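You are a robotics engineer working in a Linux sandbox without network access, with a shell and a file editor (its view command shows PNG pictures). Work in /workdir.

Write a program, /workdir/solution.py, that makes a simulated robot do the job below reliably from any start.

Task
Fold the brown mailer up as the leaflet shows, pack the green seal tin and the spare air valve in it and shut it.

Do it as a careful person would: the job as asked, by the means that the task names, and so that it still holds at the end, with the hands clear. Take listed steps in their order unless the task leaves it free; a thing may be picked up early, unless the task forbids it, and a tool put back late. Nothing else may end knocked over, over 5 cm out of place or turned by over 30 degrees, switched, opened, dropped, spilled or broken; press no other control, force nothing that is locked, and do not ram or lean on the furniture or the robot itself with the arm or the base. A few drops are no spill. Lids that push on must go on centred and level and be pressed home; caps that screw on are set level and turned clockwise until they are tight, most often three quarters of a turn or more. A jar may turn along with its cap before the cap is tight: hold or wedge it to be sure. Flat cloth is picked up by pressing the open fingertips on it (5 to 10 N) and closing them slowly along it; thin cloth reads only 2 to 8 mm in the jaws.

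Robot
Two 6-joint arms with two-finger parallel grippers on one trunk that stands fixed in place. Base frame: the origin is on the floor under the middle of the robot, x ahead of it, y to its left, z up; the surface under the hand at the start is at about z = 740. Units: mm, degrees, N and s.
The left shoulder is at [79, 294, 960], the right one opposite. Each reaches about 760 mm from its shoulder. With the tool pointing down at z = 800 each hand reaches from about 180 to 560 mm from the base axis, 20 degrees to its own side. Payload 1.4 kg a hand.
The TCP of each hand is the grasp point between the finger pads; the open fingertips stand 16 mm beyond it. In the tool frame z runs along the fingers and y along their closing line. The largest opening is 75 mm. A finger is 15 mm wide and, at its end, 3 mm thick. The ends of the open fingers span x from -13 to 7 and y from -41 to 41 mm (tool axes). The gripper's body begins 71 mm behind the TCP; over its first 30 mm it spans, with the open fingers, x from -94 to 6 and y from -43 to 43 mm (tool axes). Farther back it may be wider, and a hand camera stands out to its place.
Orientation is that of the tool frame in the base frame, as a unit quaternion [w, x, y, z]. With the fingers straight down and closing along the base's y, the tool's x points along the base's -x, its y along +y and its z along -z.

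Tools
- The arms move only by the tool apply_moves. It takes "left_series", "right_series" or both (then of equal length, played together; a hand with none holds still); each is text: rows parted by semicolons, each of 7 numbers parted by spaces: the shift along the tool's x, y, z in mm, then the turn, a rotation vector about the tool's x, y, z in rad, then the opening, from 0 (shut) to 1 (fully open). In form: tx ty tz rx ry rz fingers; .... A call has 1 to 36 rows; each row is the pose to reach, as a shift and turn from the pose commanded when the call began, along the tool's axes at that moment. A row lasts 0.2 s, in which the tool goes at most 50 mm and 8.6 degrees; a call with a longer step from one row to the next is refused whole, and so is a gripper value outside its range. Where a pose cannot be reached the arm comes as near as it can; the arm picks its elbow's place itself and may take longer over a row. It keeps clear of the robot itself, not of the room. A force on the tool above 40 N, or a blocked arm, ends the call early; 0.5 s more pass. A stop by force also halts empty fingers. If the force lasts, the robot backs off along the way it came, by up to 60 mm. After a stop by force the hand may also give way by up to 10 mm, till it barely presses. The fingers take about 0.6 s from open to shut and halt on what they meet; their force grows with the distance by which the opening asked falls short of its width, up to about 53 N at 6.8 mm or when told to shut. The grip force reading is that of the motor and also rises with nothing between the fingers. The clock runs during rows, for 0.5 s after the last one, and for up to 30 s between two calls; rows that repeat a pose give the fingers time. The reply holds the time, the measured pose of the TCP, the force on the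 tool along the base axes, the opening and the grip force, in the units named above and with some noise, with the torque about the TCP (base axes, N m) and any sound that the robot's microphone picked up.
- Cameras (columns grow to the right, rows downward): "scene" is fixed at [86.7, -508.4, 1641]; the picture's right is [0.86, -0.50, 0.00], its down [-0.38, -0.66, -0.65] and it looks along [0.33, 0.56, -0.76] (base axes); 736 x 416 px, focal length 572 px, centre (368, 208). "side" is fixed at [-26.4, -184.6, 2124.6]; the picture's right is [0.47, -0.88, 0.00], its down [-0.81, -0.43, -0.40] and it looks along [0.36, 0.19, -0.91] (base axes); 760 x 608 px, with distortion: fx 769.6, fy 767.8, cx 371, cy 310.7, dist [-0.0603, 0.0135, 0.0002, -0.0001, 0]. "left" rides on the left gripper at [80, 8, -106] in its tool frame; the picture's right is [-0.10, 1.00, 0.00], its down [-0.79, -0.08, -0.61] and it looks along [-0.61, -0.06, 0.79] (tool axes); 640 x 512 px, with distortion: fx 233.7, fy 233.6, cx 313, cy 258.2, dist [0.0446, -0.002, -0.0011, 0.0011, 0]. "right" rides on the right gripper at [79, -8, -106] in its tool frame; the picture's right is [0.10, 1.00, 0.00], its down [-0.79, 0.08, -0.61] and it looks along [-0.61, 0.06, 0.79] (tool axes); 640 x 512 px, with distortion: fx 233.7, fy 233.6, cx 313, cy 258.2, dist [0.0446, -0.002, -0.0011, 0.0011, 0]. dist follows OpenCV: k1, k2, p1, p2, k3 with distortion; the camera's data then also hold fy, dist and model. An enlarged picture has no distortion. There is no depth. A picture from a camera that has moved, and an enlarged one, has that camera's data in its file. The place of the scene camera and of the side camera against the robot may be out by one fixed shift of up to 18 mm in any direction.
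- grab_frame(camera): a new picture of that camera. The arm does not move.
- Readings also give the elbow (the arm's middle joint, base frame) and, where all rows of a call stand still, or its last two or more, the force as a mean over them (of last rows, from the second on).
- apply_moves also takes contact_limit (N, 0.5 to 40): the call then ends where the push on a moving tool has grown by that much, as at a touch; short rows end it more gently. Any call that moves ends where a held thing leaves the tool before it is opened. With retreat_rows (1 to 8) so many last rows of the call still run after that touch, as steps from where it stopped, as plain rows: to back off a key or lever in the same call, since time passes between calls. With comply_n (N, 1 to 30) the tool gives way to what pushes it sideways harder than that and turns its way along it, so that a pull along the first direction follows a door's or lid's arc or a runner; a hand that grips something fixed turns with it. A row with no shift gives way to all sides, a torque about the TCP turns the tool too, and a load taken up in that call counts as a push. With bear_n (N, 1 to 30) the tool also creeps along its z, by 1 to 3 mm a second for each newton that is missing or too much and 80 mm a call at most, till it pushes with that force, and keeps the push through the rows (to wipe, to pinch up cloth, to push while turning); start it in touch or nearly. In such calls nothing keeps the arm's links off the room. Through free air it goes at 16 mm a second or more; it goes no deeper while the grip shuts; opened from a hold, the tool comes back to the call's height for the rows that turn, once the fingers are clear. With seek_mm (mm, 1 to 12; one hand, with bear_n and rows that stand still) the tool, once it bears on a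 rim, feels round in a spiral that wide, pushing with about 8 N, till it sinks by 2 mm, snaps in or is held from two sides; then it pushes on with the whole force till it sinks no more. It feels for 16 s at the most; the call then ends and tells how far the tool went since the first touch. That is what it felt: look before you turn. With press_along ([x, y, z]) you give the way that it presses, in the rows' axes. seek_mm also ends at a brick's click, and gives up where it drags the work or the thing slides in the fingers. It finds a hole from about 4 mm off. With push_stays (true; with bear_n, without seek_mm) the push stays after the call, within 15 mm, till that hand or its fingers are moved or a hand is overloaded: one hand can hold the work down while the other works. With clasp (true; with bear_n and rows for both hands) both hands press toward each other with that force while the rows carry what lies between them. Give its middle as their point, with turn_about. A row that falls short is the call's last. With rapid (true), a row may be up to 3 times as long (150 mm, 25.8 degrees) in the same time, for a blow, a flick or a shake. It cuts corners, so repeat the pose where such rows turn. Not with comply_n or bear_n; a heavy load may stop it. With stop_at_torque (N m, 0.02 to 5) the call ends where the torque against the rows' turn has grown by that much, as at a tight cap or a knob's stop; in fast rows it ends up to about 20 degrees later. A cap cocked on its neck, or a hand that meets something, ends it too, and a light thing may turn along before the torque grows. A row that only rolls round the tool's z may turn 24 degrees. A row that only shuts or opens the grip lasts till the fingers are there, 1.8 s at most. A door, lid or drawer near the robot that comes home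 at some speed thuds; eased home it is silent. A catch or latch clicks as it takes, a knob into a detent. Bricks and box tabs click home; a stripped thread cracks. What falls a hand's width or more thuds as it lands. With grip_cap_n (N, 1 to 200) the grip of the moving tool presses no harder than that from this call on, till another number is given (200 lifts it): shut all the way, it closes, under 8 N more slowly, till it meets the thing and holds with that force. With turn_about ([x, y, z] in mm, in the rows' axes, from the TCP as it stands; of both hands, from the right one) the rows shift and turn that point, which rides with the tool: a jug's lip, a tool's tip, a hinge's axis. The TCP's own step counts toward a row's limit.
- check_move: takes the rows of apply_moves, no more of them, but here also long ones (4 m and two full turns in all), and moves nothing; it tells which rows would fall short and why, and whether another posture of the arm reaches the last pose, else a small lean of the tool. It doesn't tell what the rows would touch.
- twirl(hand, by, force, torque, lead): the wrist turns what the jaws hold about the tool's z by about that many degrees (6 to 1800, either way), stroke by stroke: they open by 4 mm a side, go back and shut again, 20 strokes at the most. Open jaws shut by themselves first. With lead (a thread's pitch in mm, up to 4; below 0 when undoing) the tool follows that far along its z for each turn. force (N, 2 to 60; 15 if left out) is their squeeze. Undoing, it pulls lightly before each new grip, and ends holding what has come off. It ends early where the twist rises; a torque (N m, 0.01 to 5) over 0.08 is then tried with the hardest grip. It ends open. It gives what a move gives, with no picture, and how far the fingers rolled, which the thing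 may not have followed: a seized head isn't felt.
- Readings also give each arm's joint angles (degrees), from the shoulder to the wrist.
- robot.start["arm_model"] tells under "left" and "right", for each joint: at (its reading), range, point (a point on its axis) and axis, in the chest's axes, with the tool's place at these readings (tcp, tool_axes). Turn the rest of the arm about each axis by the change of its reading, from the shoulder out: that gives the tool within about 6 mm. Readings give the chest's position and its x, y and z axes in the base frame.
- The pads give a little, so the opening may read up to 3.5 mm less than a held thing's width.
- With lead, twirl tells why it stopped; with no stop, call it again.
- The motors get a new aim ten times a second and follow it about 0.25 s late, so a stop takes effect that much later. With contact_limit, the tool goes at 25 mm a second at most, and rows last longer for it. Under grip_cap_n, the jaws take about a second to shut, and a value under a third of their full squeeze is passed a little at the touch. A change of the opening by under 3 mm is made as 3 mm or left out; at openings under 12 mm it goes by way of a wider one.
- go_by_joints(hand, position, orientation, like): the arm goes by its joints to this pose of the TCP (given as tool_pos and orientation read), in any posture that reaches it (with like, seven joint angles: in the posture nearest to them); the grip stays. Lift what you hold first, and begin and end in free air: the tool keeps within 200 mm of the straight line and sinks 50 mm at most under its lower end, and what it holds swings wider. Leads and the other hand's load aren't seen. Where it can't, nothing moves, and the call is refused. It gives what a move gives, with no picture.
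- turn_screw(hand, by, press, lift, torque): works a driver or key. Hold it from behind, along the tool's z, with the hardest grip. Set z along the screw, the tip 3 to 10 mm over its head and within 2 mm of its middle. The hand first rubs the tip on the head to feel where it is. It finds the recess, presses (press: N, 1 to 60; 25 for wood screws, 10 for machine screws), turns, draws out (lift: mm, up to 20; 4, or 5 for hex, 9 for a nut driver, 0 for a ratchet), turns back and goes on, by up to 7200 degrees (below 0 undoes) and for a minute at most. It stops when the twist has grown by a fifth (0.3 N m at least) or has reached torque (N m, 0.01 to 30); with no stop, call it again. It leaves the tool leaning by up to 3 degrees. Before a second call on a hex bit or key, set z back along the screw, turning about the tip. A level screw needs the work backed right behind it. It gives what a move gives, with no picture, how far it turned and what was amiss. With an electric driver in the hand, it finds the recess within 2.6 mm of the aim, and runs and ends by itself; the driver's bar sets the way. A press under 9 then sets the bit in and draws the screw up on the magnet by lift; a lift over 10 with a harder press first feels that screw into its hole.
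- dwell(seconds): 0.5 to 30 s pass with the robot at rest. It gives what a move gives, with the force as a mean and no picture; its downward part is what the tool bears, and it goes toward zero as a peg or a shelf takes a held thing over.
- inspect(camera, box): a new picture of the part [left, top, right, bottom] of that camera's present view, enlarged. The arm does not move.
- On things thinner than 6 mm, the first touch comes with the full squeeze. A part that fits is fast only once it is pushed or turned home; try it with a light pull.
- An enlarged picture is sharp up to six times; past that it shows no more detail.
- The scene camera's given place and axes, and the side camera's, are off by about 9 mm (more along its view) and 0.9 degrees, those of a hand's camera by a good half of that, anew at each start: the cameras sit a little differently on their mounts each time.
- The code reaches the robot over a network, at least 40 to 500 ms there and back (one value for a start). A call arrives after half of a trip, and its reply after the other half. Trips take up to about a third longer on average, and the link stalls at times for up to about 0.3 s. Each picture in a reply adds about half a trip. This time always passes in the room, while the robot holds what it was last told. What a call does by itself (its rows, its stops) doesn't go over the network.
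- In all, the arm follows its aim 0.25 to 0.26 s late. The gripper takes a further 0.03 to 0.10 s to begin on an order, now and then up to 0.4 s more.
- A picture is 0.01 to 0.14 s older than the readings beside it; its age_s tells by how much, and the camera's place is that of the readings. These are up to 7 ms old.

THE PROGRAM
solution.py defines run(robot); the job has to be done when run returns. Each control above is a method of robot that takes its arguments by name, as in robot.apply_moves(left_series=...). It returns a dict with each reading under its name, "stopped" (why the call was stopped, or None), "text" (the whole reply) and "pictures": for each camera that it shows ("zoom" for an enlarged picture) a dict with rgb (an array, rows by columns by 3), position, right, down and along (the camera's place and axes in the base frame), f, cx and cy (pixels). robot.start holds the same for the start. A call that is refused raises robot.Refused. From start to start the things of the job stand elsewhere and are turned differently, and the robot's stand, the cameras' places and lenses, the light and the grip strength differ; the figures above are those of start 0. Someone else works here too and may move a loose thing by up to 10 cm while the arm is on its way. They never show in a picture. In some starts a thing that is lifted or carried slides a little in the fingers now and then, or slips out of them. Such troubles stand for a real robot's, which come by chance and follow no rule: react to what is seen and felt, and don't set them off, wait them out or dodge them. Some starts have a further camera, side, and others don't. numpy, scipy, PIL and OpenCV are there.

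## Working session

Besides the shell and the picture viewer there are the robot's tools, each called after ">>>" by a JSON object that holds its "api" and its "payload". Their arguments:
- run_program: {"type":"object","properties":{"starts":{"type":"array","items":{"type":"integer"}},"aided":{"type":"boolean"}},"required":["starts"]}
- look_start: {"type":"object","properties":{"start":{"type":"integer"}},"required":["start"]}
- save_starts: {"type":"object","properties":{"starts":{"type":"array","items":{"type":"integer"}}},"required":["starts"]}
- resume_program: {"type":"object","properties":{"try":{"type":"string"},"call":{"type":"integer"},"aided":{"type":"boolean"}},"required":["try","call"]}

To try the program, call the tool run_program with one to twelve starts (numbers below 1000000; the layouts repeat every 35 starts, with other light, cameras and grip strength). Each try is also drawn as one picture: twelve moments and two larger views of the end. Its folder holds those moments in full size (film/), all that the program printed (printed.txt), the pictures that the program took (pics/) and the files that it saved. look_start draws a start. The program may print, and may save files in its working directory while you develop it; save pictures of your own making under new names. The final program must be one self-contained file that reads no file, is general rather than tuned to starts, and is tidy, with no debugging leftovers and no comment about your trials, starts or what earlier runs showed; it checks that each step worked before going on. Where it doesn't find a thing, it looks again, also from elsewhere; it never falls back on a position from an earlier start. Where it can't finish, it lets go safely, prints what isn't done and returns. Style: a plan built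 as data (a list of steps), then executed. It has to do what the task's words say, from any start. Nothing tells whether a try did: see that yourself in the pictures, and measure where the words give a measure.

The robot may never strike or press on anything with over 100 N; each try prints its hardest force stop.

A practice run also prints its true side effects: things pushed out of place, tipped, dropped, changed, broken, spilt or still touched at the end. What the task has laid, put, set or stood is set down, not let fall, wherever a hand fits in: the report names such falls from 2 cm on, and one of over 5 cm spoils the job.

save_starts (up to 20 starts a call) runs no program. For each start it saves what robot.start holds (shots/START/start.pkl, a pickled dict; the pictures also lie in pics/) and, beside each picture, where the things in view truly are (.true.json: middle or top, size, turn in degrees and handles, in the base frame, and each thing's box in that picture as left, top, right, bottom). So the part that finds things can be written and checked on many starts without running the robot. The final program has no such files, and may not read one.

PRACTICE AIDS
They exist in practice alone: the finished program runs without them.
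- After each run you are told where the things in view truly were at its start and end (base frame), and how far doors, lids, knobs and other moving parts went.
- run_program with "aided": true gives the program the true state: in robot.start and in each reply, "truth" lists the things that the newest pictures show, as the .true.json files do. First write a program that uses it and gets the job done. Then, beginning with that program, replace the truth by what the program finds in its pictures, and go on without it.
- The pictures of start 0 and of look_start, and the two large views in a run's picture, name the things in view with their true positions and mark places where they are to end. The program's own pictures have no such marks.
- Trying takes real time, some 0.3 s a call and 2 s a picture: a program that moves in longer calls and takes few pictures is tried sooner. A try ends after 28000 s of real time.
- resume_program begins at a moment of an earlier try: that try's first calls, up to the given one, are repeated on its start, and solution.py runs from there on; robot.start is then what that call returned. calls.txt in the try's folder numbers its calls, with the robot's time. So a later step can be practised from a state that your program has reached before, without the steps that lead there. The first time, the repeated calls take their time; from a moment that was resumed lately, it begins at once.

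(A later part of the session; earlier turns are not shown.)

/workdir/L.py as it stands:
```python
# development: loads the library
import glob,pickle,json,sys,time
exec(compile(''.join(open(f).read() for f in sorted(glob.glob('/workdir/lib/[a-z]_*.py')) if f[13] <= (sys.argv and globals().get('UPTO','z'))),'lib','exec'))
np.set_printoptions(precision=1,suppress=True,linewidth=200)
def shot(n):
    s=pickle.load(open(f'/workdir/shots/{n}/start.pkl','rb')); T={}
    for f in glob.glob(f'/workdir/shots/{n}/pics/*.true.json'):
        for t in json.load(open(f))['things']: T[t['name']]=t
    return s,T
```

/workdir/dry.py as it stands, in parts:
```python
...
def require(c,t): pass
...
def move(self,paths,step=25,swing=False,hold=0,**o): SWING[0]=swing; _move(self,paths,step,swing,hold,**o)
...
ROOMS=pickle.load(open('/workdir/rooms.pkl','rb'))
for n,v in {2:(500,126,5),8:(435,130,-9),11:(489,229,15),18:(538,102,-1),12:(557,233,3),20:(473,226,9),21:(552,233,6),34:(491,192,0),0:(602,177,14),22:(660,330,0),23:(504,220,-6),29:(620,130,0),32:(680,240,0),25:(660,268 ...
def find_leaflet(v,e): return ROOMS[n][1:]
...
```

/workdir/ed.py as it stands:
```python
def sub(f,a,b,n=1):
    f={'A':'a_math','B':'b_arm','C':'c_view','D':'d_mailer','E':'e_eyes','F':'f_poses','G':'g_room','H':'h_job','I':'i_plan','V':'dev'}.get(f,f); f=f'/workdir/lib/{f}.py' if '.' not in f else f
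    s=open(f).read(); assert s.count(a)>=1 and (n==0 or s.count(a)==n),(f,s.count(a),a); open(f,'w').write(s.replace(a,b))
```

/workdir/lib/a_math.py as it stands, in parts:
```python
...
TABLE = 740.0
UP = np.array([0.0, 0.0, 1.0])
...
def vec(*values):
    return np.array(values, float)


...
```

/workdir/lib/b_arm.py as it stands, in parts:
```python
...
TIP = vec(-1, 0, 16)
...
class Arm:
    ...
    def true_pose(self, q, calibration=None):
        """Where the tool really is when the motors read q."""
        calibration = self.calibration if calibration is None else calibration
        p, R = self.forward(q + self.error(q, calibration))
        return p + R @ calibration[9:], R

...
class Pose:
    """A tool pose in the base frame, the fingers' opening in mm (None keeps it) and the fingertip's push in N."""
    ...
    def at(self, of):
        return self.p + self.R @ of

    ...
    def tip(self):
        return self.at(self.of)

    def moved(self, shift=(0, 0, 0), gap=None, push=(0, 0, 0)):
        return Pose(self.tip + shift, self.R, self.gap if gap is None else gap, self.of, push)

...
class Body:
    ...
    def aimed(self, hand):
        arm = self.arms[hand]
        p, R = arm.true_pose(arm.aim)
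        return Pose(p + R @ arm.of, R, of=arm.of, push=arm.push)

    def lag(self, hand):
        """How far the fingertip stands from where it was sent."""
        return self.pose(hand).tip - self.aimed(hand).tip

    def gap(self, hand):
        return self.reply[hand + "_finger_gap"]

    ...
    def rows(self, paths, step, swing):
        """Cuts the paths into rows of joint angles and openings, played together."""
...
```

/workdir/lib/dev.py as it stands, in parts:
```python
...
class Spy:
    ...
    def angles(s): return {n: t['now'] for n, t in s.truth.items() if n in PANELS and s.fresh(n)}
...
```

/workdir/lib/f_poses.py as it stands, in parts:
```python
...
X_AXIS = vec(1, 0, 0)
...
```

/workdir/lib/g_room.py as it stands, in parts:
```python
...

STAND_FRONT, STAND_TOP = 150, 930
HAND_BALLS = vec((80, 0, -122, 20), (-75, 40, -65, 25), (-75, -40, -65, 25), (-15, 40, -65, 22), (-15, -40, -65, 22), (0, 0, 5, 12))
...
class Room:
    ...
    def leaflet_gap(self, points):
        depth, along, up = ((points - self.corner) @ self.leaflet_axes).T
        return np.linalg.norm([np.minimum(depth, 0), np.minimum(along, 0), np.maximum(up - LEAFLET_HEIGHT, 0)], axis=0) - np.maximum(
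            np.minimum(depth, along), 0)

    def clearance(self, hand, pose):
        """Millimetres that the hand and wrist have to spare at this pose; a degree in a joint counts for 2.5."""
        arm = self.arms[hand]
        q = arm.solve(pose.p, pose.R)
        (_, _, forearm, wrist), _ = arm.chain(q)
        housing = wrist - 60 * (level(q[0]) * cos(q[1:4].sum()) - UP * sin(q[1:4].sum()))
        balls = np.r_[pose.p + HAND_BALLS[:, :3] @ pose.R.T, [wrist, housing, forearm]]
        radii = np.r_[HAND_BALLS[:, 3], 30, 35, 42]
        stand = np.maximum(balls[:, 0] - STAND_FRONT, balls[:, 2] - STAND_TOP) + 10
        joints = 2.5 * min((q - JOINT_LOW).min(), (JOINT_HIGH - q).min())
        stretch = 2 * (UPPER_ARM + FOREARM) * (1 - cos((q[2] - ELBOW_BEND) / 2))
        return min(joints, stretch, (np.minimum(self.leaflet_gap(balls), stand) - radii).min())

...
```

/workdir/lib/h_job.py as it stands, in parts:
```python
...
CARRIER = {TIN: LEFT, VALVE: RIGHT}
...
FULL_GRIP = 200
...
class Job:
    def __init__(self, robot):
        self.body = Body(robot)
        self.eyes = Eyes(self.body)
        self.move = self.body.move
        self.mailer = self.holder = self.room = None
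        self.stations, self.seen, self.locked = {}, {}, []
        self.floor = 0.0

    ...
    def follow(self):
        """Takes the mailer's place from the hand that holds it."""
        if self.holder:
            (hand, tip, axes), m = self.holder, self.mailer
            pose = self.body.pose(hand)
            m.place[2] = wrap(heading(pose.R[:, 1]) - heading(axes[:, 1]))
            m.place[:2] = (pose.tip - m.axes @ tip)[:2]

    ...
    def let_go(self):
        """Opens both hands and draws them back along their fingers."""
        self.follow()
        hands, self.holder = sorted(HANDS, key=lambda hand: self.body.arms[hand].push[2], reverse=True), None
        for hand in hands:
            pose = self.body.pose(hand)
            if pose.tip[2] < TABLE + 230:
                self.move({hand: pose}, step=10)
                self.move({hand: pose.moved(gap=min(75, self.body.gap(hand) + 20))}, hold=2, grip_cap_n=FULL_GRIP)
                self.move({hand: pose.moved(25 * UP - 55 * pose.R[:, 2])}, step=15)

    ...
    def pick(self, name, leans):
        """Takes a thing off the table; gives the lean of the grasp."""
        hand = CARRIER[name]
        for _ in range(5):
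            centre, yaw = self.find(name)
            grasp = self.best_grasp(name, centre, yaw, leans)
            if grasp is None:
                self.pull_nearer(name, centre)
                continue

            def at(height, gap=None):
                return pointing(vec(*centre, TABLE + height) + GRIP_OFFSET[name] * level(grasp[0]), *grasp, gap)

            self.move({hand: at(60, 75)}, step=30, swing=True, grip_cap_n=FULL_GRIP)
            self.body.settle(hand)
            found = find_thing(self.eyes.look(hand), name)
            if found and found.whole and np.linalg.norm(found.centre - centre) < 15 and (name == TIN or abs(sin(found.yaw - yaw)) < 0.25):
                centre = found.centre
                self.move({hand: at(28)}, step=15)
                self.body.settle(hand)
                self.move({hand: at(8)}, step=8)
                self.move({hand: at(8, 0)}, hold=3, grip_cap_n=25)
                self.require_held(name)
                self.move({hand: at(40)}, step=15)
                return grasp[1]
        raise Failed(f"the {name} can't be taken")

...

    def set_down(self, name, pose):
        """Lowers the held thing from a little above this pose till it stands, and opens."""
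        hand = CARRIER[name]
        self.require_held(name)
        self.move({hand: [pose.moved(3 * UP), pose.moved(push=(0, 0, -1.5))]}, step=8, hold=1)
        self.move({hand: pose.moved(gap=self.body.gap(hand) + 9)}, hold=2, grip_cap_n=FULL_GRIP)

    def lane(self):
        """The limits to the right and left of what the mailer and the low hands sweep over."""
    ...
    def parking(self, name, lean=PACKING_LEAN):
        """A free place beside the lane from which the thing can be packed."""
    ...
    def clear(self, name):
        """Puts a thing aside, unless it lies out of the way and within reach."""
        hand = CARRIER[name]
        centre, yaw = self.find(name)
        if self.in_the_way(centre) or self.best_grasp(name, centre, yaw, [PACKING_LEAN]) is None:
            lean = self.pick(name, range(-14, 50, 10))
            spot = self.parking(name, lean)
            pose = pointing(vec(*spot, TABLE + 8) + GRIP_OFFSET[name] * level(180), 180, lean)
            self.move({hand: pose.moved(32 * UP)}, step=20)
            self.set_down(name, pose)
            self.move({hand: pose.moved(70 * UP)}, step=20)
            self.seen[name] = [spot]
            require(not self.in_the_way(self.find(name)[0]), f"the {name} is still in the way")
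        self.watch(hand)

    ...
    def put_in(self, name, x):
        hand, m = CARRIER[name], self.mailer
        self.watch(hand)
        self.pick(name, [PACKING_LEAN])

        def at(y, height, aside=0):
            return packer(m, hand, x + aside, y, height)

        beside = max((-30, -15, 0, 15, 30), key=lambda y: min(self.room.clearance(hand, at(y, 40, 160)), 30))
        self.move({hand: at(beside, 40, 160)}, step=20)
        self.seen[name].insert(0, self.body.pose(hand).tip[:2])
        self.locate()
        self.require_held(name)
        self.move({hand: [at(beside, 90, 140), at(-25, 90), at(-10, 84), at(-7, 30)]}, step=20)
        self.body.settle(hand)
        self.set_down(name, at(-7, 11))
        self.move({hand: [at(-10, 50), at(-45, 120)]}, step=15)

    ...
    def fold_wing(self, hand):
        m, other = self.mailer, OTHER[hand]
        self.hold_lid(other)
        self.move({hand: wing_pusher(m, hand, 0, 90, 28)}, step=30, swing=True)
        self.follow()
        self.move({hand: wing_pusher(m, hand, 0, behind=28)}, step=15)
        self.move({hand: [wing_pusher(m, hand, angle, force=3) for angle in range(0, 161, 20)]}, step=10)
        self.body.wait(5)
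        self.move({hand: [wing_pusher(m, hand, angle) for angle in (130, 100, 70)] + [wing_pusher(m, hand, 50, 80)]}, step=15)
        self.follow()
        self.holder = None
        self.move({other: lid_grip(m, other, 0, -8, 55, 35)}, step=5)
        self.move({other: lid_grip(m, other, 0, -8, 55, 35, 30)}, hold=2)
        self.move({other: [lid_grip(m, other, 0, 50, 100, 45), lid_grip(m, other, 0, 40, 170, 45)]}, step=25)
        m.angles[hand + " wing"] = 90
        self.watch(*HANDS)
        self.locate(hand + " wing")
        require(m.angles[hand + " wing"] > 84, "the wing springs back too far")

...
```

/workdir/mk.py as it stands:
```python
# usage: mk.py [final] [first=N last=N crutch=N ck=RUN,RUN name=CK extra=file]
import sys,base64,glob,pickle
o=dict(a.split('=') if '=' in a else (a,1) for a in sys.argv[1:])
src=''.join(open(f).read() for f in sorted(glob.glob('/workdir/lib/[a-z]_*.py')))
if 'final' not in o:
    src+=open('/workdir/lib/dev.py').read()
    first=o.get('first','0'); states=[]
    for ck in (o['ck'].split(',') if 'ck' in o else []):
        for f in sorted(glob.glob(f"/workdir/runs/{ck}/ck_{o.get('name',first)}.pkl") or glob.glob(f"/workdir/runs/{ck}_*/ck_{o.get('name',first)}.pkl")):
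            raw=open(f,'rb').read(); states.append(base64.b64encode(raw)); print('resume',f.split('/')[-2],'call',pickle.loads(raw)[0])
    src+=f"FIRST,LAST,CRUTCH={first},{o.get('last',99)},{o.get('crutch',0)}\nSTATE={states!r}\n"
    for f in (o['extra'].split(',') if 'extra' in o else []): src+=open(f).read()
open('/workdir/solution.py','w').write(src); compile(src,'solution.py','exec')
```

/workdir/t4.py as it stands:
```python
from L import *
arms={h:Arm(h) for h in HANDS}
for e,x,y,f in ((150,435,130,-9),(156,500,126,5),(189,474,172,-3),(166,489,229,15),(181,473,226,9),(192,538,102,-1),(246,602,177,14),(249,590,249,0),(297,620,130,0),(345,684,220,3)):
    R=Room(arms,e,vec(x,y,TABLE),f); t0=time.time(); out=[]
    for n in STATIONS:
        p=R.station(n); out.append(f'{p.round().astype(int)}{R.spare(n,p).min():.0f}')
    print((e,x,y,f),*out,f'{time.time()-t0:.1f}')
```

```bash
cd /workdir && cat > /tmp/e.py <<'EOF'
from ed import sub
sub('G','STAND_FRONT, STAND_TOP = 150, 930','STAND_FRONT, STAND_TOP, COLUMN_RADIUS = 150, 860, 62')
sub('G','''        stand = np.maximum(balls[:, 0] - STAND_FRONT, balls[:, 2] - STAND_TOP) + 10
''','''        stand = np.minimum(np.maximum(balls[:, 0] - STAND_FRONT - 10, balls[:, 2] - STAND_TOP),
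                           np.linalg.norm((balls - arm.shoulder)[:, :2], axis=1) - COLUMN_RADIUS)
''')
sub('G','''min(joints, stretch, (np.minimum(self.leaflet_gap(balls), stand) - radii).min())''','''min(joints, stretch, (self.leaflet_gap(balls) - radii).min(), 2 * (stand - radii)[:len(HAND_BALLS)].min())''')
sub('H','''    def set_down(self, name, pose):''','''    def ferry(self, name, goal):
        """Carries the held thing to this pose; the hand turns on the way, or where it has more room."""
        hand, start = CARRIER[name], self.body.aimed(CARRIER[name])

        def tightness(way):
            poses = [self.body.arms[hand].true_pose(q) for q, *_ in self.body.rows({hand: way}, 30, False)[hand]]
            return sum(max(0, 20 - self.room.clearance(hand, Pose(p + R @ TIP, R))) ** 2 for p, R in poses)

        spots = start.tip, start.tip + 80 * X_AXIS, vec(*self.parking(name), start.tip[2])
        ways = [[goal]] + [[Pose(spot, start.R), Pose(spot, goal.R), goal] for spot in spots]
        self.move({hand: min(ways, key=tightness)}, step=20)
        self.seen[name].insert(0, self.body.pose(hand).tip[:2])
        require(np.linalg.norm(self.body.lag(hand)) < 25, f"the {name} can't be carried there")

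    def set_down(self, name, pose):''')
sub('H','''        self.move({hand: pose.moved(gap=self.body.gap(hand) + 9)}, hold=2, grip_cap_n=FULL_GRIP)
''','''        self.move({hand: pose.moved(gap=self.body.gap(hand) + 9)}, hold=2, grip_cap_n=FULL_GRIP)
        self.carried = None
''')
sub('H','''                self.move({hand: at(40)}, step=15)
''','''                self.move({hand: at(40)}, step=15)
                self.carried = hand
''')
sub('H','self.mailer = self.holder = self.room = None','self.mailer = self.holder = self.carried = self.room = None')
sub('H','''        """Opens both hands and draws them back along their fingers."""
        self.follow()
''','''        """Lowers what is carried just over the table, opens both hands and draws them back along their fingers."""
        carrier, self.carried = self.carried, None
        if carrier and self.body.pose(carrier).tip[2] < TABLE + 55:
            pose = self.body.pose(carrier)
            self.move({carrier: Pose(vec(*pose.tip[:2], TABLE + 11), pose.R)}, step=8)
        self.follow()
''')
sub('H','''            self.move({hand: pose.moved(32 * UP)}, step=20)
''','''            self.ferry(name, pose.moved(32 * UP))
''')
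sub('H','''        self.move({hand: at(beside, 40, 160)}, step=20)
        self.seen[name].insert(0, self.body.pose(hand).tip[:2])
''','''        self.ferry(name, at(beside, 40, 160))
''')
sub('H','m.angles[hand + " wing"] > 84','m.angles[hand + " wing"] > 72')
EOF
python3 -c "exec(open('/tmp/e.py').read())" && python3 t4.py && sed -i 's/11:(489,229,15)/11:(501,241,18)/' dry.py && ONLY="leaf J hands trunk swing table" timeout 500 python3 dry.py 1 20 11 34 2>&1 | cut -c1-170 | tail -40
```

```text
(150, 435, 130, -9) [391 -40 194]39 [ 378 -257  -90]39 [371 -50 -85]39 [366  36 -79]40 [ 437  -24 -111]40 0.8
(156, 500, 126, 5) [406 -46 184]40 [ 410 -226  -89]39 [409  -7 -89]40 [377  28 -80]39 [ 437  -19 -110]40 0.8
(189, 474, 172, -3) [397 -43 187]40 [ 405 -203  -88]40 [403  -7 -87]40 [376  29 -80]39 [ 437  -19 -110]40 0.8
(166, 489, 229, 15) [410 -45 183]50 [ 415 -130  -89]44 [414  -7 -90]40 [363  35 -79]39 [ 437  -19 -110]40 0.6
(181, 473, 226, 9) [410 -46 183]40 [ 411 -139  -88]40 [411  -6 -86]40 [363  43 -78]39 [ 437  -19 -110]40 0.8
(192, 538, 102, -1) [410 -45 183]47 [ 411 -230  -88]39 [415  -5 -90]65 [407  -3 -86]40 [ 437  -19 -110]40 0.5
(246, 602, 177, 14) [410 -45 183]63 [ 415 -130  -89]46 [415  -5 -90]68 [415  -5 -89]43 [ 437  -19 -110]40 0.3
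(249, 590, 249, 0) [410 -45 183]63 [ 415 -130  -89]71 [415  -5 -90]68 [415  -5 -89]55 [ 437  -19 -110]40 0.3
(297, 620, 130, 0) [410 -45 183]63 [ 415 -130  -89]46 [415  -5 -90]68 [415  -5 -89]55 [ 437  -19 -110]40 0.3
(345, 684, 220, 3) [430 -45 183]40 [ 425 -130  -89]40 [425  -5 -90]40 [425  -5 -89]40 [ 437  -19 -110]40 0.4
layout 11 edge 165.9 {'tin': (array([268., 343.]), -163.0), 'valve': (array([ 412., -256.]), 95.0)} (array([501., 241., 740.]), 18)
   4 raise_back:1492 rtable 10 carriage
   4 raise_back:1493 rtable 10 carriage
   4 raise_back:1508 hands 22 finger-finger row 8/9
   4 raise_back:1512 rtable 10 carriage
   6 fold_ears:1597 hands 16 finger-carriage row 22/23
   6 fold_ears:1605 hands 19 carriage-carriage row 36/37
   6 fold_ears:1608 hands 23 finger-carriage row 0/7
   7 fold_ears:1597 hands 16 carriage-finger row 22/23
   7 fold_ears:1605 hands 18 carriage-carriage row 36/37
   7 fold_ears:1608 hands 23 carriage-finger row 0/7
   8 square_walls:1629 hands 23 carriage-body row 5/6
   8 release_front:1193<square_walls:1631 hands 23 carriage-body row 1/2
   8 release_front:1194<square_walls:1631 hands 22 finger-body row 1/2
   8 release_front:1195<square_walls:1631 hands 23 carriage-body row 0/5
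   14 pick:1299<put_in:1391 ltrunk 7 
   18 tuck_flap:1771 rswing 10 finger-flap row 7/12
   time 643
layout 34 edge 153.0 {'tin': (array([394., 297.]), 74.0), 'valve': (array([ 466., -250.]), 15.0)} (array([491., 192., 740.]), 0)
   4 raise_back:1492 rtable 10 carriage
   4 raise_back:1493 rtable 10 carriage
   4 raise_back:1508 hands 22 finger-finger row 8/9
   4 raise_back:1512 rtable 10 carriage
   6 fold_ears:1597 hands 16 finger-carriage row 22/23
   6 fold_ears:1605 hands 19 carriage-carriage row 36/37
   6 fold_ears:1608 hands 23 finger-carriage row 0/7
   7 fold_ears:1597 hands 16 carriage-finger row 22/23
   7 fold_ears:1605 hands 18 carriage-carriage row 36/37
   7 fold_ears:1608 hands 23 carriage-finger row 0/7
   8 square_walls:1629 hands 23 carriage-body row 5/6
   8 release_front:1193<square_walls:1631 hands 23 carriage-body row 1/2
   8 release_front:1194<square_walls:1631 hands 22 finger-body row 1/2
   8 release_front:1195<square_walls:1631 hands 23 carriage-body row 0/5
   18 tuck_flap:1771 rswing 10 finger-flap row 7/12
   time 638
```

```bash
cd /workdir && python3 mk.py
```

```text
(no output)
```

>>> {"api": "run_program", "payload": {"starts": [21,22,23,24,25,26,27,28,29,30,31,34], "aided": true}}

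```text
start 21: the program ran to its end; ended at 886 s after 536 calls; force stops 0; side effects: none; picture: runs/142_start21/film.png
truly, at the start (base frame, mm): brown mailer middle [329.0, 74.0, 741.0], turned -108.0 degrees; green seal tin middle [417.0, 387.0, 748.0], turned -47.0 degrees; brown mailer inside top [333.0, 73.0, 743.0], turned -108.0 degrees; spare air valve middle [565.0, -144.0, 749.0], turned 9.0 degrees; brown mailer right inner wall middle [270.0, -108.0, 741.0], turned to -0.0 degrees (shut 90.0, open 0.0); brown mailer right wall top middle [280.0, -76.0, 741.0], turned to -0.0 degrees (shut 90.0, open 0.0); leaflet middle [626.0, 452.0, 873.0], turned -84.0 degrees; brown mailer left inner wall middle [388.0, 255.0, 741.0], turned to -0.0 degrees (shut 90.0, open 0.0); brown mailer right back ear middle [371.0, -58.0, 741.0], turned to 0.0 degrees (shut 90.0, open 0.0); brown mailer right outer wall middle [291.0, -44.0, 741.0], turned to -0.0 degrees (shut 90.0, open 0.0); brown mailer right lid wing middle [451.0, -76.0, 741.0], turned to 0.0 degrees (shut 90.0, open 0.0); brown mailer left wall top middle [378.0, 224.0, 741.0], turned to -0.0 degrees (shut 90.0, open 0.0); brown mailer left front ear middle [287.0, 206.0, 741.0], turned to -0.0 degrees (shut 90.0, open 0.0)
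truly, at the end (base frame, mm): brown mailer middle [445.0, -7.0, 741.0], turned -109.0 degrees; green seal tin middle [450.0, 19.0, 751.0], turned -66.0 degrees; brown mailer inside top [449.0, -8.0, 743.0], turned -109.0 degrees; spare air valve middle [433.0, -35.0, 752.0], turned -18.0 degrees; brown mailer right wall top middle [415.0, -92.0, 803.0], turned to 83.0 degrees (shut 90.0, open 0.0); brown mailer right front ear middle [387.0, -82.0, 771.0], turned to 89.4 degrees (shut 90.0, open 0.0); brown mailer right outer wall middle [414.0, -95.0, 772.0], turned to 89.6 degrees (shut 90.0, open 0.0); brown mailer right inner wall middle [416.0, -88.0, 774.0], turned to 96.2 degrees (shut 90.0, open 0.0); brown mailer right lid wing middle [420.0, -83.0, 778.0], turned to 94.9 degrees (shut 90.0, open 0.0); brown mailer right back ear middle [442.0, -101.0, 770.0], turned to 89.5 degrees (shut 90.0, open 0.0); brown mailer left front ear middle [447.0, 88.0, 771.0], turned to 89.5 degrees (shut 90.0, open 0.0); brown mailer left wall top middle [475.0, 79.0, 803.0], turned to 80.1 degrees (shut 90.0, open 0.0); brown mailer left outer wall middle [476.0, 82.0, 772.0], turned to 89.6 degrees (shut 90.0, open 0.0); brown mailer left lid wing middle [473.0, 70.0, 778.0], turned to 91.4 degrees (shut 90.0, open 0.0); brown mailer left inner wall middle [473.0, 75.0, 774.0], turned to 99.1 degrees (shut 90.0, open 0.0); brown mailer front wall middle [396.0, 11.0, 772.0], turned to 89.2 degrees (shut 90.0, open 0.0)
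truly, parts that move: brown mailer right inner wall turns from 90 (shut) to 0 (open) degrees: -0 at the start, -0.4 to 108 on the way, 96.2 at the end; brown mailer right wall top turns from 90 (shut) to 0 (open) degrees: -0 at the start, -0.4 to 98.2 on the way, 83 at the end; brown mailer left inner wall turns from 90 (shut) to 0 (open) degrees: -0 at the start, -0 to 111.4 on the way, 99.1 at the end; brown mailer right back ear turns from 90 (shut) to 0 (open) degrees: 0 at the start, -0.1 to 157.8 on the way, 89.5 at the end; brown mailer right outer wall turns from 90 (shut) to 0 (open) degrees: -0 at the start, -1.4 to 90.4 on the way, 89.6 at the end; brown mailer right lid wing turns from 90 (shut) to 0 (open) degrees: 0 at the start, 0 to 161.8 on the way, 94.9 at the end; brown mailer left wall top turns from 90 (shut) to 0 (open) degrees: -0 at the start, -0 to 98.9 on the way, 80.1 at the end; brown mailer left front ear turns from 90 (shut) to 0 (open) degrees: -0 at the start, -22 to 165 on the way, 89.5 at the end
raise the back wall: the mailer does not look as it should
DONE 886s

start 22: the program ran to its end; ended at 345 s after 243 calls; force stops 0; side effects: none; picture: runs/142_start22/film.png
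truly, at the start (base frame, mm): brown mailer middle [489.0, 186.0, 741.0], turned 13.0 degrees; green seal tin middle [543.0, 441.0, 748.0], turned 146.0 degrees; brown mailer inside top [488.0, 190.0, 743.0], turned 13.0 degrees; spare air valve middle [455.0, -147.0, 749.0], turned 176.0 degrees; brown mailer left lid wing middle [351.0, 321.0, 741.0], turned to 0.0 degrees (shut 90.0, open 0.0); brown mailer tuck flap middle [435.0, 419.0, 741.0], turned to -0.0 degrees (shut 90.0, open 0.0); brown mailer lid middle [452.0, 345.0, 741.0], turned to -0.0 degrees (shut 90.0, open 0.0); brown mailer left back ear middle [361.0, 240.0, 741.0], turned to 0.0 degrees (shut 90.0, open 0.0); brown mailer back wall middle [470.0, 266.0, 741.0], turned to -0.0 degrees (shut 90.0, open 0.0)
truly, at the end (base frame, mm): brown mailer middle [494.0, 185.0, 742.0], turned 13.0 degrees; green seal tin middle [392.0, 286.0, 752.0], turned 144.0 degrees; brown mailer inside top [493.0, 189.0, 743.0], turned 13.0 degrees; spare air valve middle [391.0, -421.0, 749.0], turned 178.0 degrees; brown mailer back wall middle [475.0, 265.0, 741.0], turned to -0.0 degrees (shut 90.0, open 0.0); brown mailer left lid wing middle [356.0, 320.0, 742.0], turned to 0.0 degrees (shut 90.0, open 0.0); brown mailer left back ear middle [366.0, 238.0, 742.0], turned to 0.0 degrees (shut 90.0, open 0.0); brown mailer lid middle [457.0, 343.0, 742.0], turned to 0.0 degrees (shut 90.0, open 0.0); brown mailer tuck flap middle [440.0, 418.0, 742.0], turned to 0.0 degrees (shut 90.0, open 0.0); brown mailer left outer wall middle [373.0, 157.0, 742.0], turned to 0.0 degrees (shut 90.0, open 0.0); brown mailer left wall top middle [340.0, 149.0, 742.0], turned to -0.0 degrees (shut 90.0, open 0.0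); brown mailer right lid wing middle [559.0, 367.0, 742.0], turned to 0.0 degrees (shut 90.0, open 0.0); brown mailer right back ear middle [585.0, 289.0, 742.0], turned to 0.0 degrees (shut 90.0, open 0.0); brown mailer left inner wall middle [308.0, 142.0, 742.0], turned to -0.0 degrees (shut 90.0, open 0.0); brown mailer left front ear middle [403.0, 81.0, 742.0], turned to 0.0 degrees (shut 90.0, open 0.0); brown mailer front wall middle [513.0, 106.0, 742.0], turned to 0.0 degrees (shut 90.0, open 0.0)
truly, parts that move: brown mailer left lid wing turns from 90 (shut) to 0 (open) degrees: 0 at the start, 0 to 0.1 on the way, 0 at the end; brown mailer tuck flap turns from 90 (shut) to 0 (open) degrees: -0 at the start, -0 to -0 on the way, 0 at the end; brown mailer lid turns from 90 (shut) to 0 (open) degrees: -0 at the start, -0 to -0 on the way, 0 at the end; brown mailer left back ear turns from 90 (shut) to 0 (open) degrees: 0 at the start, 0 to 0 on the way, 0 at the end; brown mailer back wall turns from 90 (shut) to 0 (open) degrees: -0 at the start, -0 to -0 on the way, -0 at the end; brown mailer left wall top turns from 90 (shut) to 0 (open) degrees: -0 at the start, -0 to -0 on the way, -0 at the end; brown mailer left inner wall turns from 90 (shut) to 0 (open) degrees: -0 at the start, -0 to -0 on the way, -0 at the end; brown mailer left outer wall turns from 90 (shut) to 0 (open) degrees: -0 at the start, -0 to -0 on the way, 0 at the end
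find the blank and calibrate: the pictures of the blank disagree
make room: the tin: the tin is still in the way
make room: the tin: the tin is still in the way
make room: the tin: the tin is still in the way
make room: the tin: the tin is still in the way
make room: the tin: the tin is still in the way
NOT DONE 2 make room: the tin

start 23: the program ran to its end; ended at 371 s after 254 calls; force stops 0; side effects: none; picture: runs/142_start23/film.png
truly, at the start (base frame, mm): brown mailer middle [352.0, 67.0, 741.0], turned -2.0 degrees; green seal tin middle [358.0, 433.0, 748.0], turned 112.0 degrees; brown mailer inside top [352.0, 71.0, 743.0], turned -2.0 degrees; spare air valve middle [497.0, -167.0, 749.0], turned -153.0 degrees; brown mailer tuck flap middle [362.0, 306.0, 741.0], turned to -0.0 degrees (shut 90.0, open 0.0); brown mailer lid middle [359.0, 230.0, 741.0], turned to -0.0 degrees (shut 90.0, open 0.0); brown mailer left lid wing middle [254.0, 234.0, 741.0], turned to 0.0 degrees (shut 90.0, open 0.0); brown mailer left front ear middle [237.0, -9.0, 741.0], turned to -0.0 degrees (shut 90.0, open 0.0); brown mailer front wall middle [349.0, -14.0, 741.0], turned to 0.0 degrees (shut 90.0, open 0.0); brown mailer back wall middle [355.0, 150.0, 741.0], turned to -0.0 degrees (shut 90.0, open 0.0); brown mailer left back ear middle [243.0, 152.0, 741.0], turned to 0.0 degrees (shut 90.0, open 0.0); brown mailer left outer wall middle [228.0, 72.0, 741.0], turned to -0.0 degrees (shut 90.0, open 0.0); brown mailer right lid wing middle [463.0, 226.0, 741.0], turned to 0.0 degrees (shut 90.0, open 0.0); brown mailer left wall top middle [194.0, 74.0, 741.0], turned to -0.0 degrees (shut 90.0, open 0.0); brown mailer left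 inner wall middle [161.0, 75.0, 741.0], turned to -0.0 degrees (shut 90.0, open 0.0); brown mailer right back ear middle [468.0, 144.0, 741.0], turned to 0.0 degrees (shut 90.0, open 0.0)
truly, at the end (base frame, mm): brown mailer middle [422.0, -166.0, 751.0], turned -174.0 degrees; green seal tin middle [358.0, 433.0, 748.0], turned 112.0 degrees; brown mailer inside top [422.0, -171.0, 752.0], turned -174.0 degrees; spare air valve middle [395.0, -449.0, 749.0], turned 178.0 degrees; brown mailer back wall middle [431.0, -247.0, 742.0], turned to 11.6 degrees (shut 90.0, open 0.0); brown mailer lid middle [439.0, -327.0, 742.0], turned to -1.6 degrees (shut 90.0, open 0.0); brown mailer right lid wing middle [336.0, -338.0, 743.0], turned to 1.2 degrees (shut 90.0, open 0.0); brown mailer right back ear middle [319.0, -258.0, 743.0], turned to 0.8 degrees (shut 90.0, open 0.0); brown mailer front wall middle [413.0, -87.0, 766.0], turned to 0.9 degrees (shut 90.0, open 0.0); brown mailer tuck flap middle [448.0, -403.0, 742.0], turned to -0.0 degrees (shut 90.0, open 0.0); brown mailer left lid wing middle [543.0, -316.0, 743.0], turned to 1.1 degrees (shut 90.0, open 0.0); brown mailer left back ear middle [542.0, -234.0, 742.0], turned to 0.5 degrees (shut 90.0, open 0.0); brown mailer right front ear middle [301.0, -100.0, 766.0], turned to -0.1 degrees (shut 90.0, open 0.0); brown mailer right outer wall middle [299.0, -180.0, 751.0], turned to 0.6 degrees (shut 90.0, open 0.0); brown mailer right wall top middle [265.0, -184.0, 752.0], turned to 0.1 degrees (shut 90.0, open 0.0); brown mailer left outer wall middle [545.0, -153.0, 751.0], turned to 0.1 degrees (shut 90.0, open 0.0)
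truly, parts that move: brown mailer tuck flap turns from 90 (shut) to 0 (open) degrees: -0 at the start, -0 to 0.1 on the way, -0 at the end; brown mailer lid turns from 90 (shut) to 0 (open) degrees: -0 at the start, -1.6 to 0.6 on the way, -1.6 at the end; brown mailer left lid wing turns from 90 (shut) to 0 (open) degrees: 0 at the start, 0 to 1.3 on the way, 1.1 at the end; brown mailer left front ear turns from 90 (shut) to 0 (open) degrees: -0 at the start, -0 to 0.1 on the way, 0 at the end; brown mailer front wall turns from 90 (shut) to 0 (open) degrees: 0 at the start, 0 to 7.1 on the way, 0.9 at the end; brown mailer back wall turns from 90 (shut) to 0 (open) degrees: -0 at the start, -0 to 37.8 on the way, 11.6 at the end; brown mailer left back ear turns from 90 (shut) to 0 (open) degrees: 0 at the start, 0 to 0.7 on the way, 0.5 at the end; brown mailer left outer wall turns from 90 (shut) to 0 (open) degrees: -0 at the start, -0 to 1.3 on the way, 0.1 at the end
raise the back wall: the mailer does not look as it should
raise the back wall: the mailer does not look as it should
raise the back wall: the mailer does not look as it should
NOT DONE 4 raise the back wall

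start 24: the program ran to its end; ended at 997 s after 545 calls; force stops 0; side effects: none; picture: runs/142_start24/film.png
truly, at the start (base frame, mm): brown mailer middle [364.0, 32.0, 741.0], turned 26.0 degrees; green seal tin middle [476.0, 313.0, 748.0], turned -151.0 degrees; brown mailer inside top [363.0, 36.0, 743.0], turned 26.0 degrees; spare air valve middle [350.0, -280.0, 749.0], turned -175.0 degrees; brown mailer left front ear middle [298.0, -89.0, 741.0], turned to -0.0 degrees (shut 90.0, open 0.0); brown mailer right lid wing middle [388.0, 224.0, 741.0], turned to 0.0 degrees (shut 90.0, open 0.0); brown mailer lid middle [294.0, 179.0, 741.0], turned to -0.0 degrees (shut 90.0, open 0.0); brown mailer back wall middle [329.0, 106.0, 741.0], turned to -0.0 degrees (shut 90.0, open 0.0); brown mailer right back ear middle [431.0, 154.0, 741.0], turned to 0.0 degrees (shut 90.0, open 0.0); brown mailer left outer wall middle [253.0, -22.0, 741.0], turned to -0.0 degrees (shut 90.0, open 0.0); brown mailer left wall top middle [222.0, -36.0, 741.0], turned to -0.0 degrees (shut 90.0, open 0.0); brown mailer front wall middle [400.0, -41.0, 741.0], turned to 0.0 degrees (shut 90.0, open 0.0); brown mailer tuck flap middle [261.0, 248.0, 741.0], turned to -0.0 degrees (shut 90.0, open 0.0); brown mailer left inner wall middle [192.0, -50.0, 741.0], turned to -0.0 degrees (shut 90.0, open 0.0); brown mailer right outer wall middle [476.0, 86.0, 741.0], turned to -0.0 degrees (shut 90.0, open 0.0); brown mailer right wall top middle [507.0, 101.0, 741.0], turned to -0.0 degrees (shut 90.0, open 0.0)
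truly, at the end (base frame, mm): brown mailer middle [438.0, -28.0, 741.0], turned -111.0 degrees; brown mailer inside top [442.0, -30.0, 743.0], turned -111.0 degrees; spare air valve middle [424.0, -57.0, 752.0], turned 158.0 degrees; brown mailer right wall top middle [406.0, -112.0, 803.0], turned to 85.9 degrees (shut 90.0, open 0.0); brown mailer right front ear middle [378.0, -102.0, 771.0], turned to 89.4 degrees (shut 90.0, open 0.0); brown mailer right outer wall middle [404.0, -115.0, 772.0], turned to 89.6 degrees (shut 90.0, open 0.0); brown mailer right inner wall middle [407.0, -109.0, 773.0], turned to 93.4 degrees (shut 90.0, open 0.0); brown mailer right lid wing middle [410.0, -103.0, 778.0], turned to 94.5 degrees (shut 90.0, open 0.0); brown mailer right back ear middle [432.0, -122.0, 770.0], turned to 89.5 degrees (shut 90.0, open 0.0); brown mailer left front ear middle [443.0, 67.0, 771.0], turned to 89.5 degrees (shut 90.0, open 0.0); brown mailer left wall top middle [471.0, 56.0, 803.0], turned to 81.0 degrees (shut 90.0, open 0.0); brown mailer left outer wall middle [472.0, 59.0, 772.0], turned to 89.6 degrees (shut 90.0, open 0.0); brown mailer left inner wall middle [469.0, 53.0, 774.0], turned to 98.2 degrees (shut 90.0, open 0.0); brown mailer left lid wing middle [468.0, 46.0, 778.0], turned to 94.6 degrees (shut 90.0, open 0.0); brown mailer front wall middle [390.0, -9.0, 772.0], turned to 89.2 degrees (shut 90.0, open 0.0); brown mailer tuck flap middle [393.0, -10.0, 771.0], turned to 88.1 degrees (shut 90.0, open 0.0)
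truly, parts that move: brown mailer left front ear turns from 90 (shut) to 0 (open) degrees: -0 at the start, -21.3 to 165.7 on the way, 89.5 at the end; brown mailer right lid wing turns from 90 (shut) to 0 (open) degrees: 0 at the start, 0 to 161.2 on the way, 94.5 at the end; brown mailer lid turns from 90 (shut) to 0 (open) degrees: -0 at the start, -1.2 to 91.5 on the way, 91.5 at the end; brown mailer back wall turns from 90 (shut) to 0 (open) degrees: -0 at the start, -0 to 136.5 on the way, 91.2 at the end; brown mailer right back ear turns from 90 (shut) to 0 (open) degrees: 0 at the start, -0.1 to 154.6 on the way, 89.5 at the end; brown mailer left outer wall turns from 90 (shut) to 0 (open) degrees: -0 at the start, -1.5 to 90.4 on the way, 89.6 at the end; brown mailer left wall top turns from 90 (shut) to 0 (open) degrees: -0 at the start, -0 to 99.6 on the way, 81 at the end; brown mailer front wall turns from 90 (shut) to 0 (open) degrees: 0 at the start, -3.6 to 145.8 on the way, 89.2 at the end
DONE 996s

start 25: the program ran to its end; ended at 548 s after 295 calls; force stops 1, the hardest at 40 N; side effects: none; picture: runs/142_start25/film.png
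truly, at the start (base frame, mm): brown mailer middle [519.0, 11.0, 741.0], turned 59.0 degrees; green seal tin middle [512.0, 458.0, 748.0], turned 0.0 degrees; brown mailer inside top [515.0, 13.0, 743.0], turned 59.0 degrees; spare air valve middle [598.0, -277.0, 749.0], turned -143.0 degrees; brown mailer tuck flap middle [314.0, 135.0, 741.0], turned to -0.0 degrees (shut 90.0, open 0.0); brown mailer lid middle [380.0, 95.0, 741.0], turned to -0.0 degrees (shut 90.0, open 0.0); brown mailer right lid wing middle [434.0, 184.0, 741.0], turned to 0.0 degrees (shut 90.0, open 0.0); brown mailer left lid wing middle [326.0, 6.0, 741.0], turned to 0.0 degrees (shut 90.0, open 0.0); brown mailer back wall middle [448.0, 53.0, 741.0], turned to -0.0 degrees (shut 90.0, open 0.0); brown mailer right back ear middle [508.0, 149.0, 741.0], turned to 0.0 degrees (shut 90.0, open 0.0); brown mailer left back ear middle [391.0, -44.0, 741.0], turned to 0.0 degrees (shut 90.0, open 0.0); brown mailer right outer wall middle [583.0, 117.0, 741.0], turned to -0.0 degrees (shut 90.0, open 0.0); brown mailer left inner wall middle [420.0, -153.0, 741.0], turned to -0.0 degrees (shut 90.0, open 0.0); brown mailer left outer wall middle [454.0, -95.0, 741.0], turned to -0.0 degrees (shut 90.0, open 0.0); brown mailer right wall top middle [600.0, 146.0, 741.0], turned to -0.0 degrees (shut 90.0, open 0.0); brown mailer left wall top middle [437.0, -124.0, 741.0], turned to -0.0 degrees (shut 90.0, open 0.0)
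truly, at the end (base frame, mm): brown mailer middle [444.0, 5.0, 741.0], turned -90.0 degrees; green seal tin middle [512.0, 458.0, 748.0], turned 0.0 degrees; brown mailer inside top [448.0, 5.0, 743.0], turned -90.0 degrees; spare air valve middle [428.0, -409.0, 749.0], turned 176.0 degrees; brown mailer left front ear middle [410.0, 93.0, 773.0], turned to 92.7 degrees (shut 90.0, open 0.0); brown mailer right wall top middle [445.0, -85.0, 803.0], turned to 75.0 degrees (shut 90.0, open 0.0); brown mailer right front ear middle [412.0, -86.0, 773.0], turned to 89.4 degrees (shut 90.0, open 0.0); brown mailer right inner wall middle [445.0, -82.0, 775.0], turned to 104.1 degrees (shut 90.0, open 0.0); brown mailer right outer wall middle [445.0, -89.0, 772.0], turned to 89.7 degrees (shut 90.0, open 0.0); brown mailer left back ear middle [475.0, 94.0, 772.0], turned to 92.1 degrees (shut 90.0, open 0.0); brown mailer front wall middle [389.0, 4.0, 771.0], turned to 82.8 degrees (shut 90.0, open 0.0); brown mailer left lid wing middle [505.0, 110.0, 852.0], turned to 1.3 degrees (shut 90.0, open 0.0); brown mailer left outer wall middle [443.0, 129.0, 742.0], turned to 0.4 degrees (shut 90.0, open 0.0); brown mailer right lid wing middle [507.0, -99.0, 852.0], turned to 0.1 degrees (shut 90.0, open 0.0); brown mailer left wall top middle [443.0, 163.0, 742.0], turned to 0.0 degrees (shut 90.0, open 0.0); brown mailer lid middle [506.0, 5.0, 852.0], turned to -0.9 degrees (shut 90.0, open 0.0)
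truly, parts that move: brown mailer tuck flap turns from 90 (shut) to 0 (open) degrees: -0 at the start, -0 to 0.2 on the way, 0.1 at the end; brown mailer lid turns from 90 (shut) to 0 (open) degrees: -0 at the start, -1.1 to 1.5 on the way, -0.9 at the end; brown mailer right lid wing turns from 90 (shut) to 0 (open) degrees: 0 at the start, 0 to 0.2 on the way, 0.1 at the end; brown mailer left lid wing turns from 90 (shut) to 0 (open) degrees: 0 at the start, 0 to 1.4 on the way, 1.3 at the end; brown mailer back wall turns from 90 (shut) to 0 (open) degrees: -0 at the start, -0 to 136.9 on the way, 84.8 at the end; brown mailer right back ear turns from 90 (shut) to 0 (open) degrees: 0 at the start, -2 to 149.4 on the way, 89.4 at the end; brown mailer left back ear turns from 90 (shut) to 0 (open) degrees: 0 at the start, -0.1 to 157.1 on the way, 92.1 at the end; brown mailer right outer wall turns from 90 (shut) to 0 (open) degrees: -0 at the start, -2.4 to 90.5 on the way, 89.7 at the end
lock the right side: stopped in row 3 (right hand): the force on the tool passed its limit at 40 N (the readings are from after the stop); the commanded pose is now the measured one
NOT DONE 10 lock the right side

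start 26: the program ran to its end; ended at 880 s after 490 calls; force stops 0; side effects: none; picture: runs/142_start26/film.png
truly, at the start (base frame, mm): brown mailer middle [412.0, -95.0, 741.0], turned -125.0 degrees; green seal tin middle [382.0, 186.0, 748.0], turned 98.0 degrees; brown mailer inside top [415.0, -97.0, 743.0], turned -125.0 degrees; spare air valve middle [428.0, -342.0, 749.0], turned -18.0 degrees; brown mailer right inner wall middle [304.0, -252.0, 741.0], turned to -0.0 degrees (shut 90.0, open 0.0); brown mailer right wall top middle [322.0, -224.0, 741.0], turned to -0.0 degrees (shut 90.0, open 0.0); brown mailer right outer wall middle [342.0, -197.0, 741.0], turned to -0.0 degrees (shut 90.0, open 0.0); brown mailer right front ear middle [282.0, -141.0, 741.0], turned to -0.0 degrees (shut 90.0, open 0.0); brown mailer right back ear middle [414.0, -233.0, 741.0], turned to 0.0 degrees (shut 90.0, open 0.0); brown mailer front wall middle [345.0, -48.0, 741.0], turned to 0.0 degrees (shut 90.0, open 0.0); brown mailer left front ear middle [410.0, 44.0, 741.0], turned to -0.0 degrees (shut 90.0, open 0.0); brown mailer right lid wing middle [486.0, -273.0, 741.0], turned to 0.0 degrees (shut 90.0, open 0.0); brown mailer back wall middle [480.0, -141.0, 741.0], turned to -0.0 degrees (shut 90.0, open 0.0); brown mailer left outer wall middle [483.0, 7.0, 741.0], turned to -0.0 degrees (shut 90.0, open 0.0); brown mailer left wall top middle [502.0, 35.0, 741.0], turned to -0.0 degrees (shut 90.0, open 0.0); brown mailer left inner wall middle [521.0, 62.0, 741.0], turned to -0.0 degrees (shut 90.0, open 0.0)
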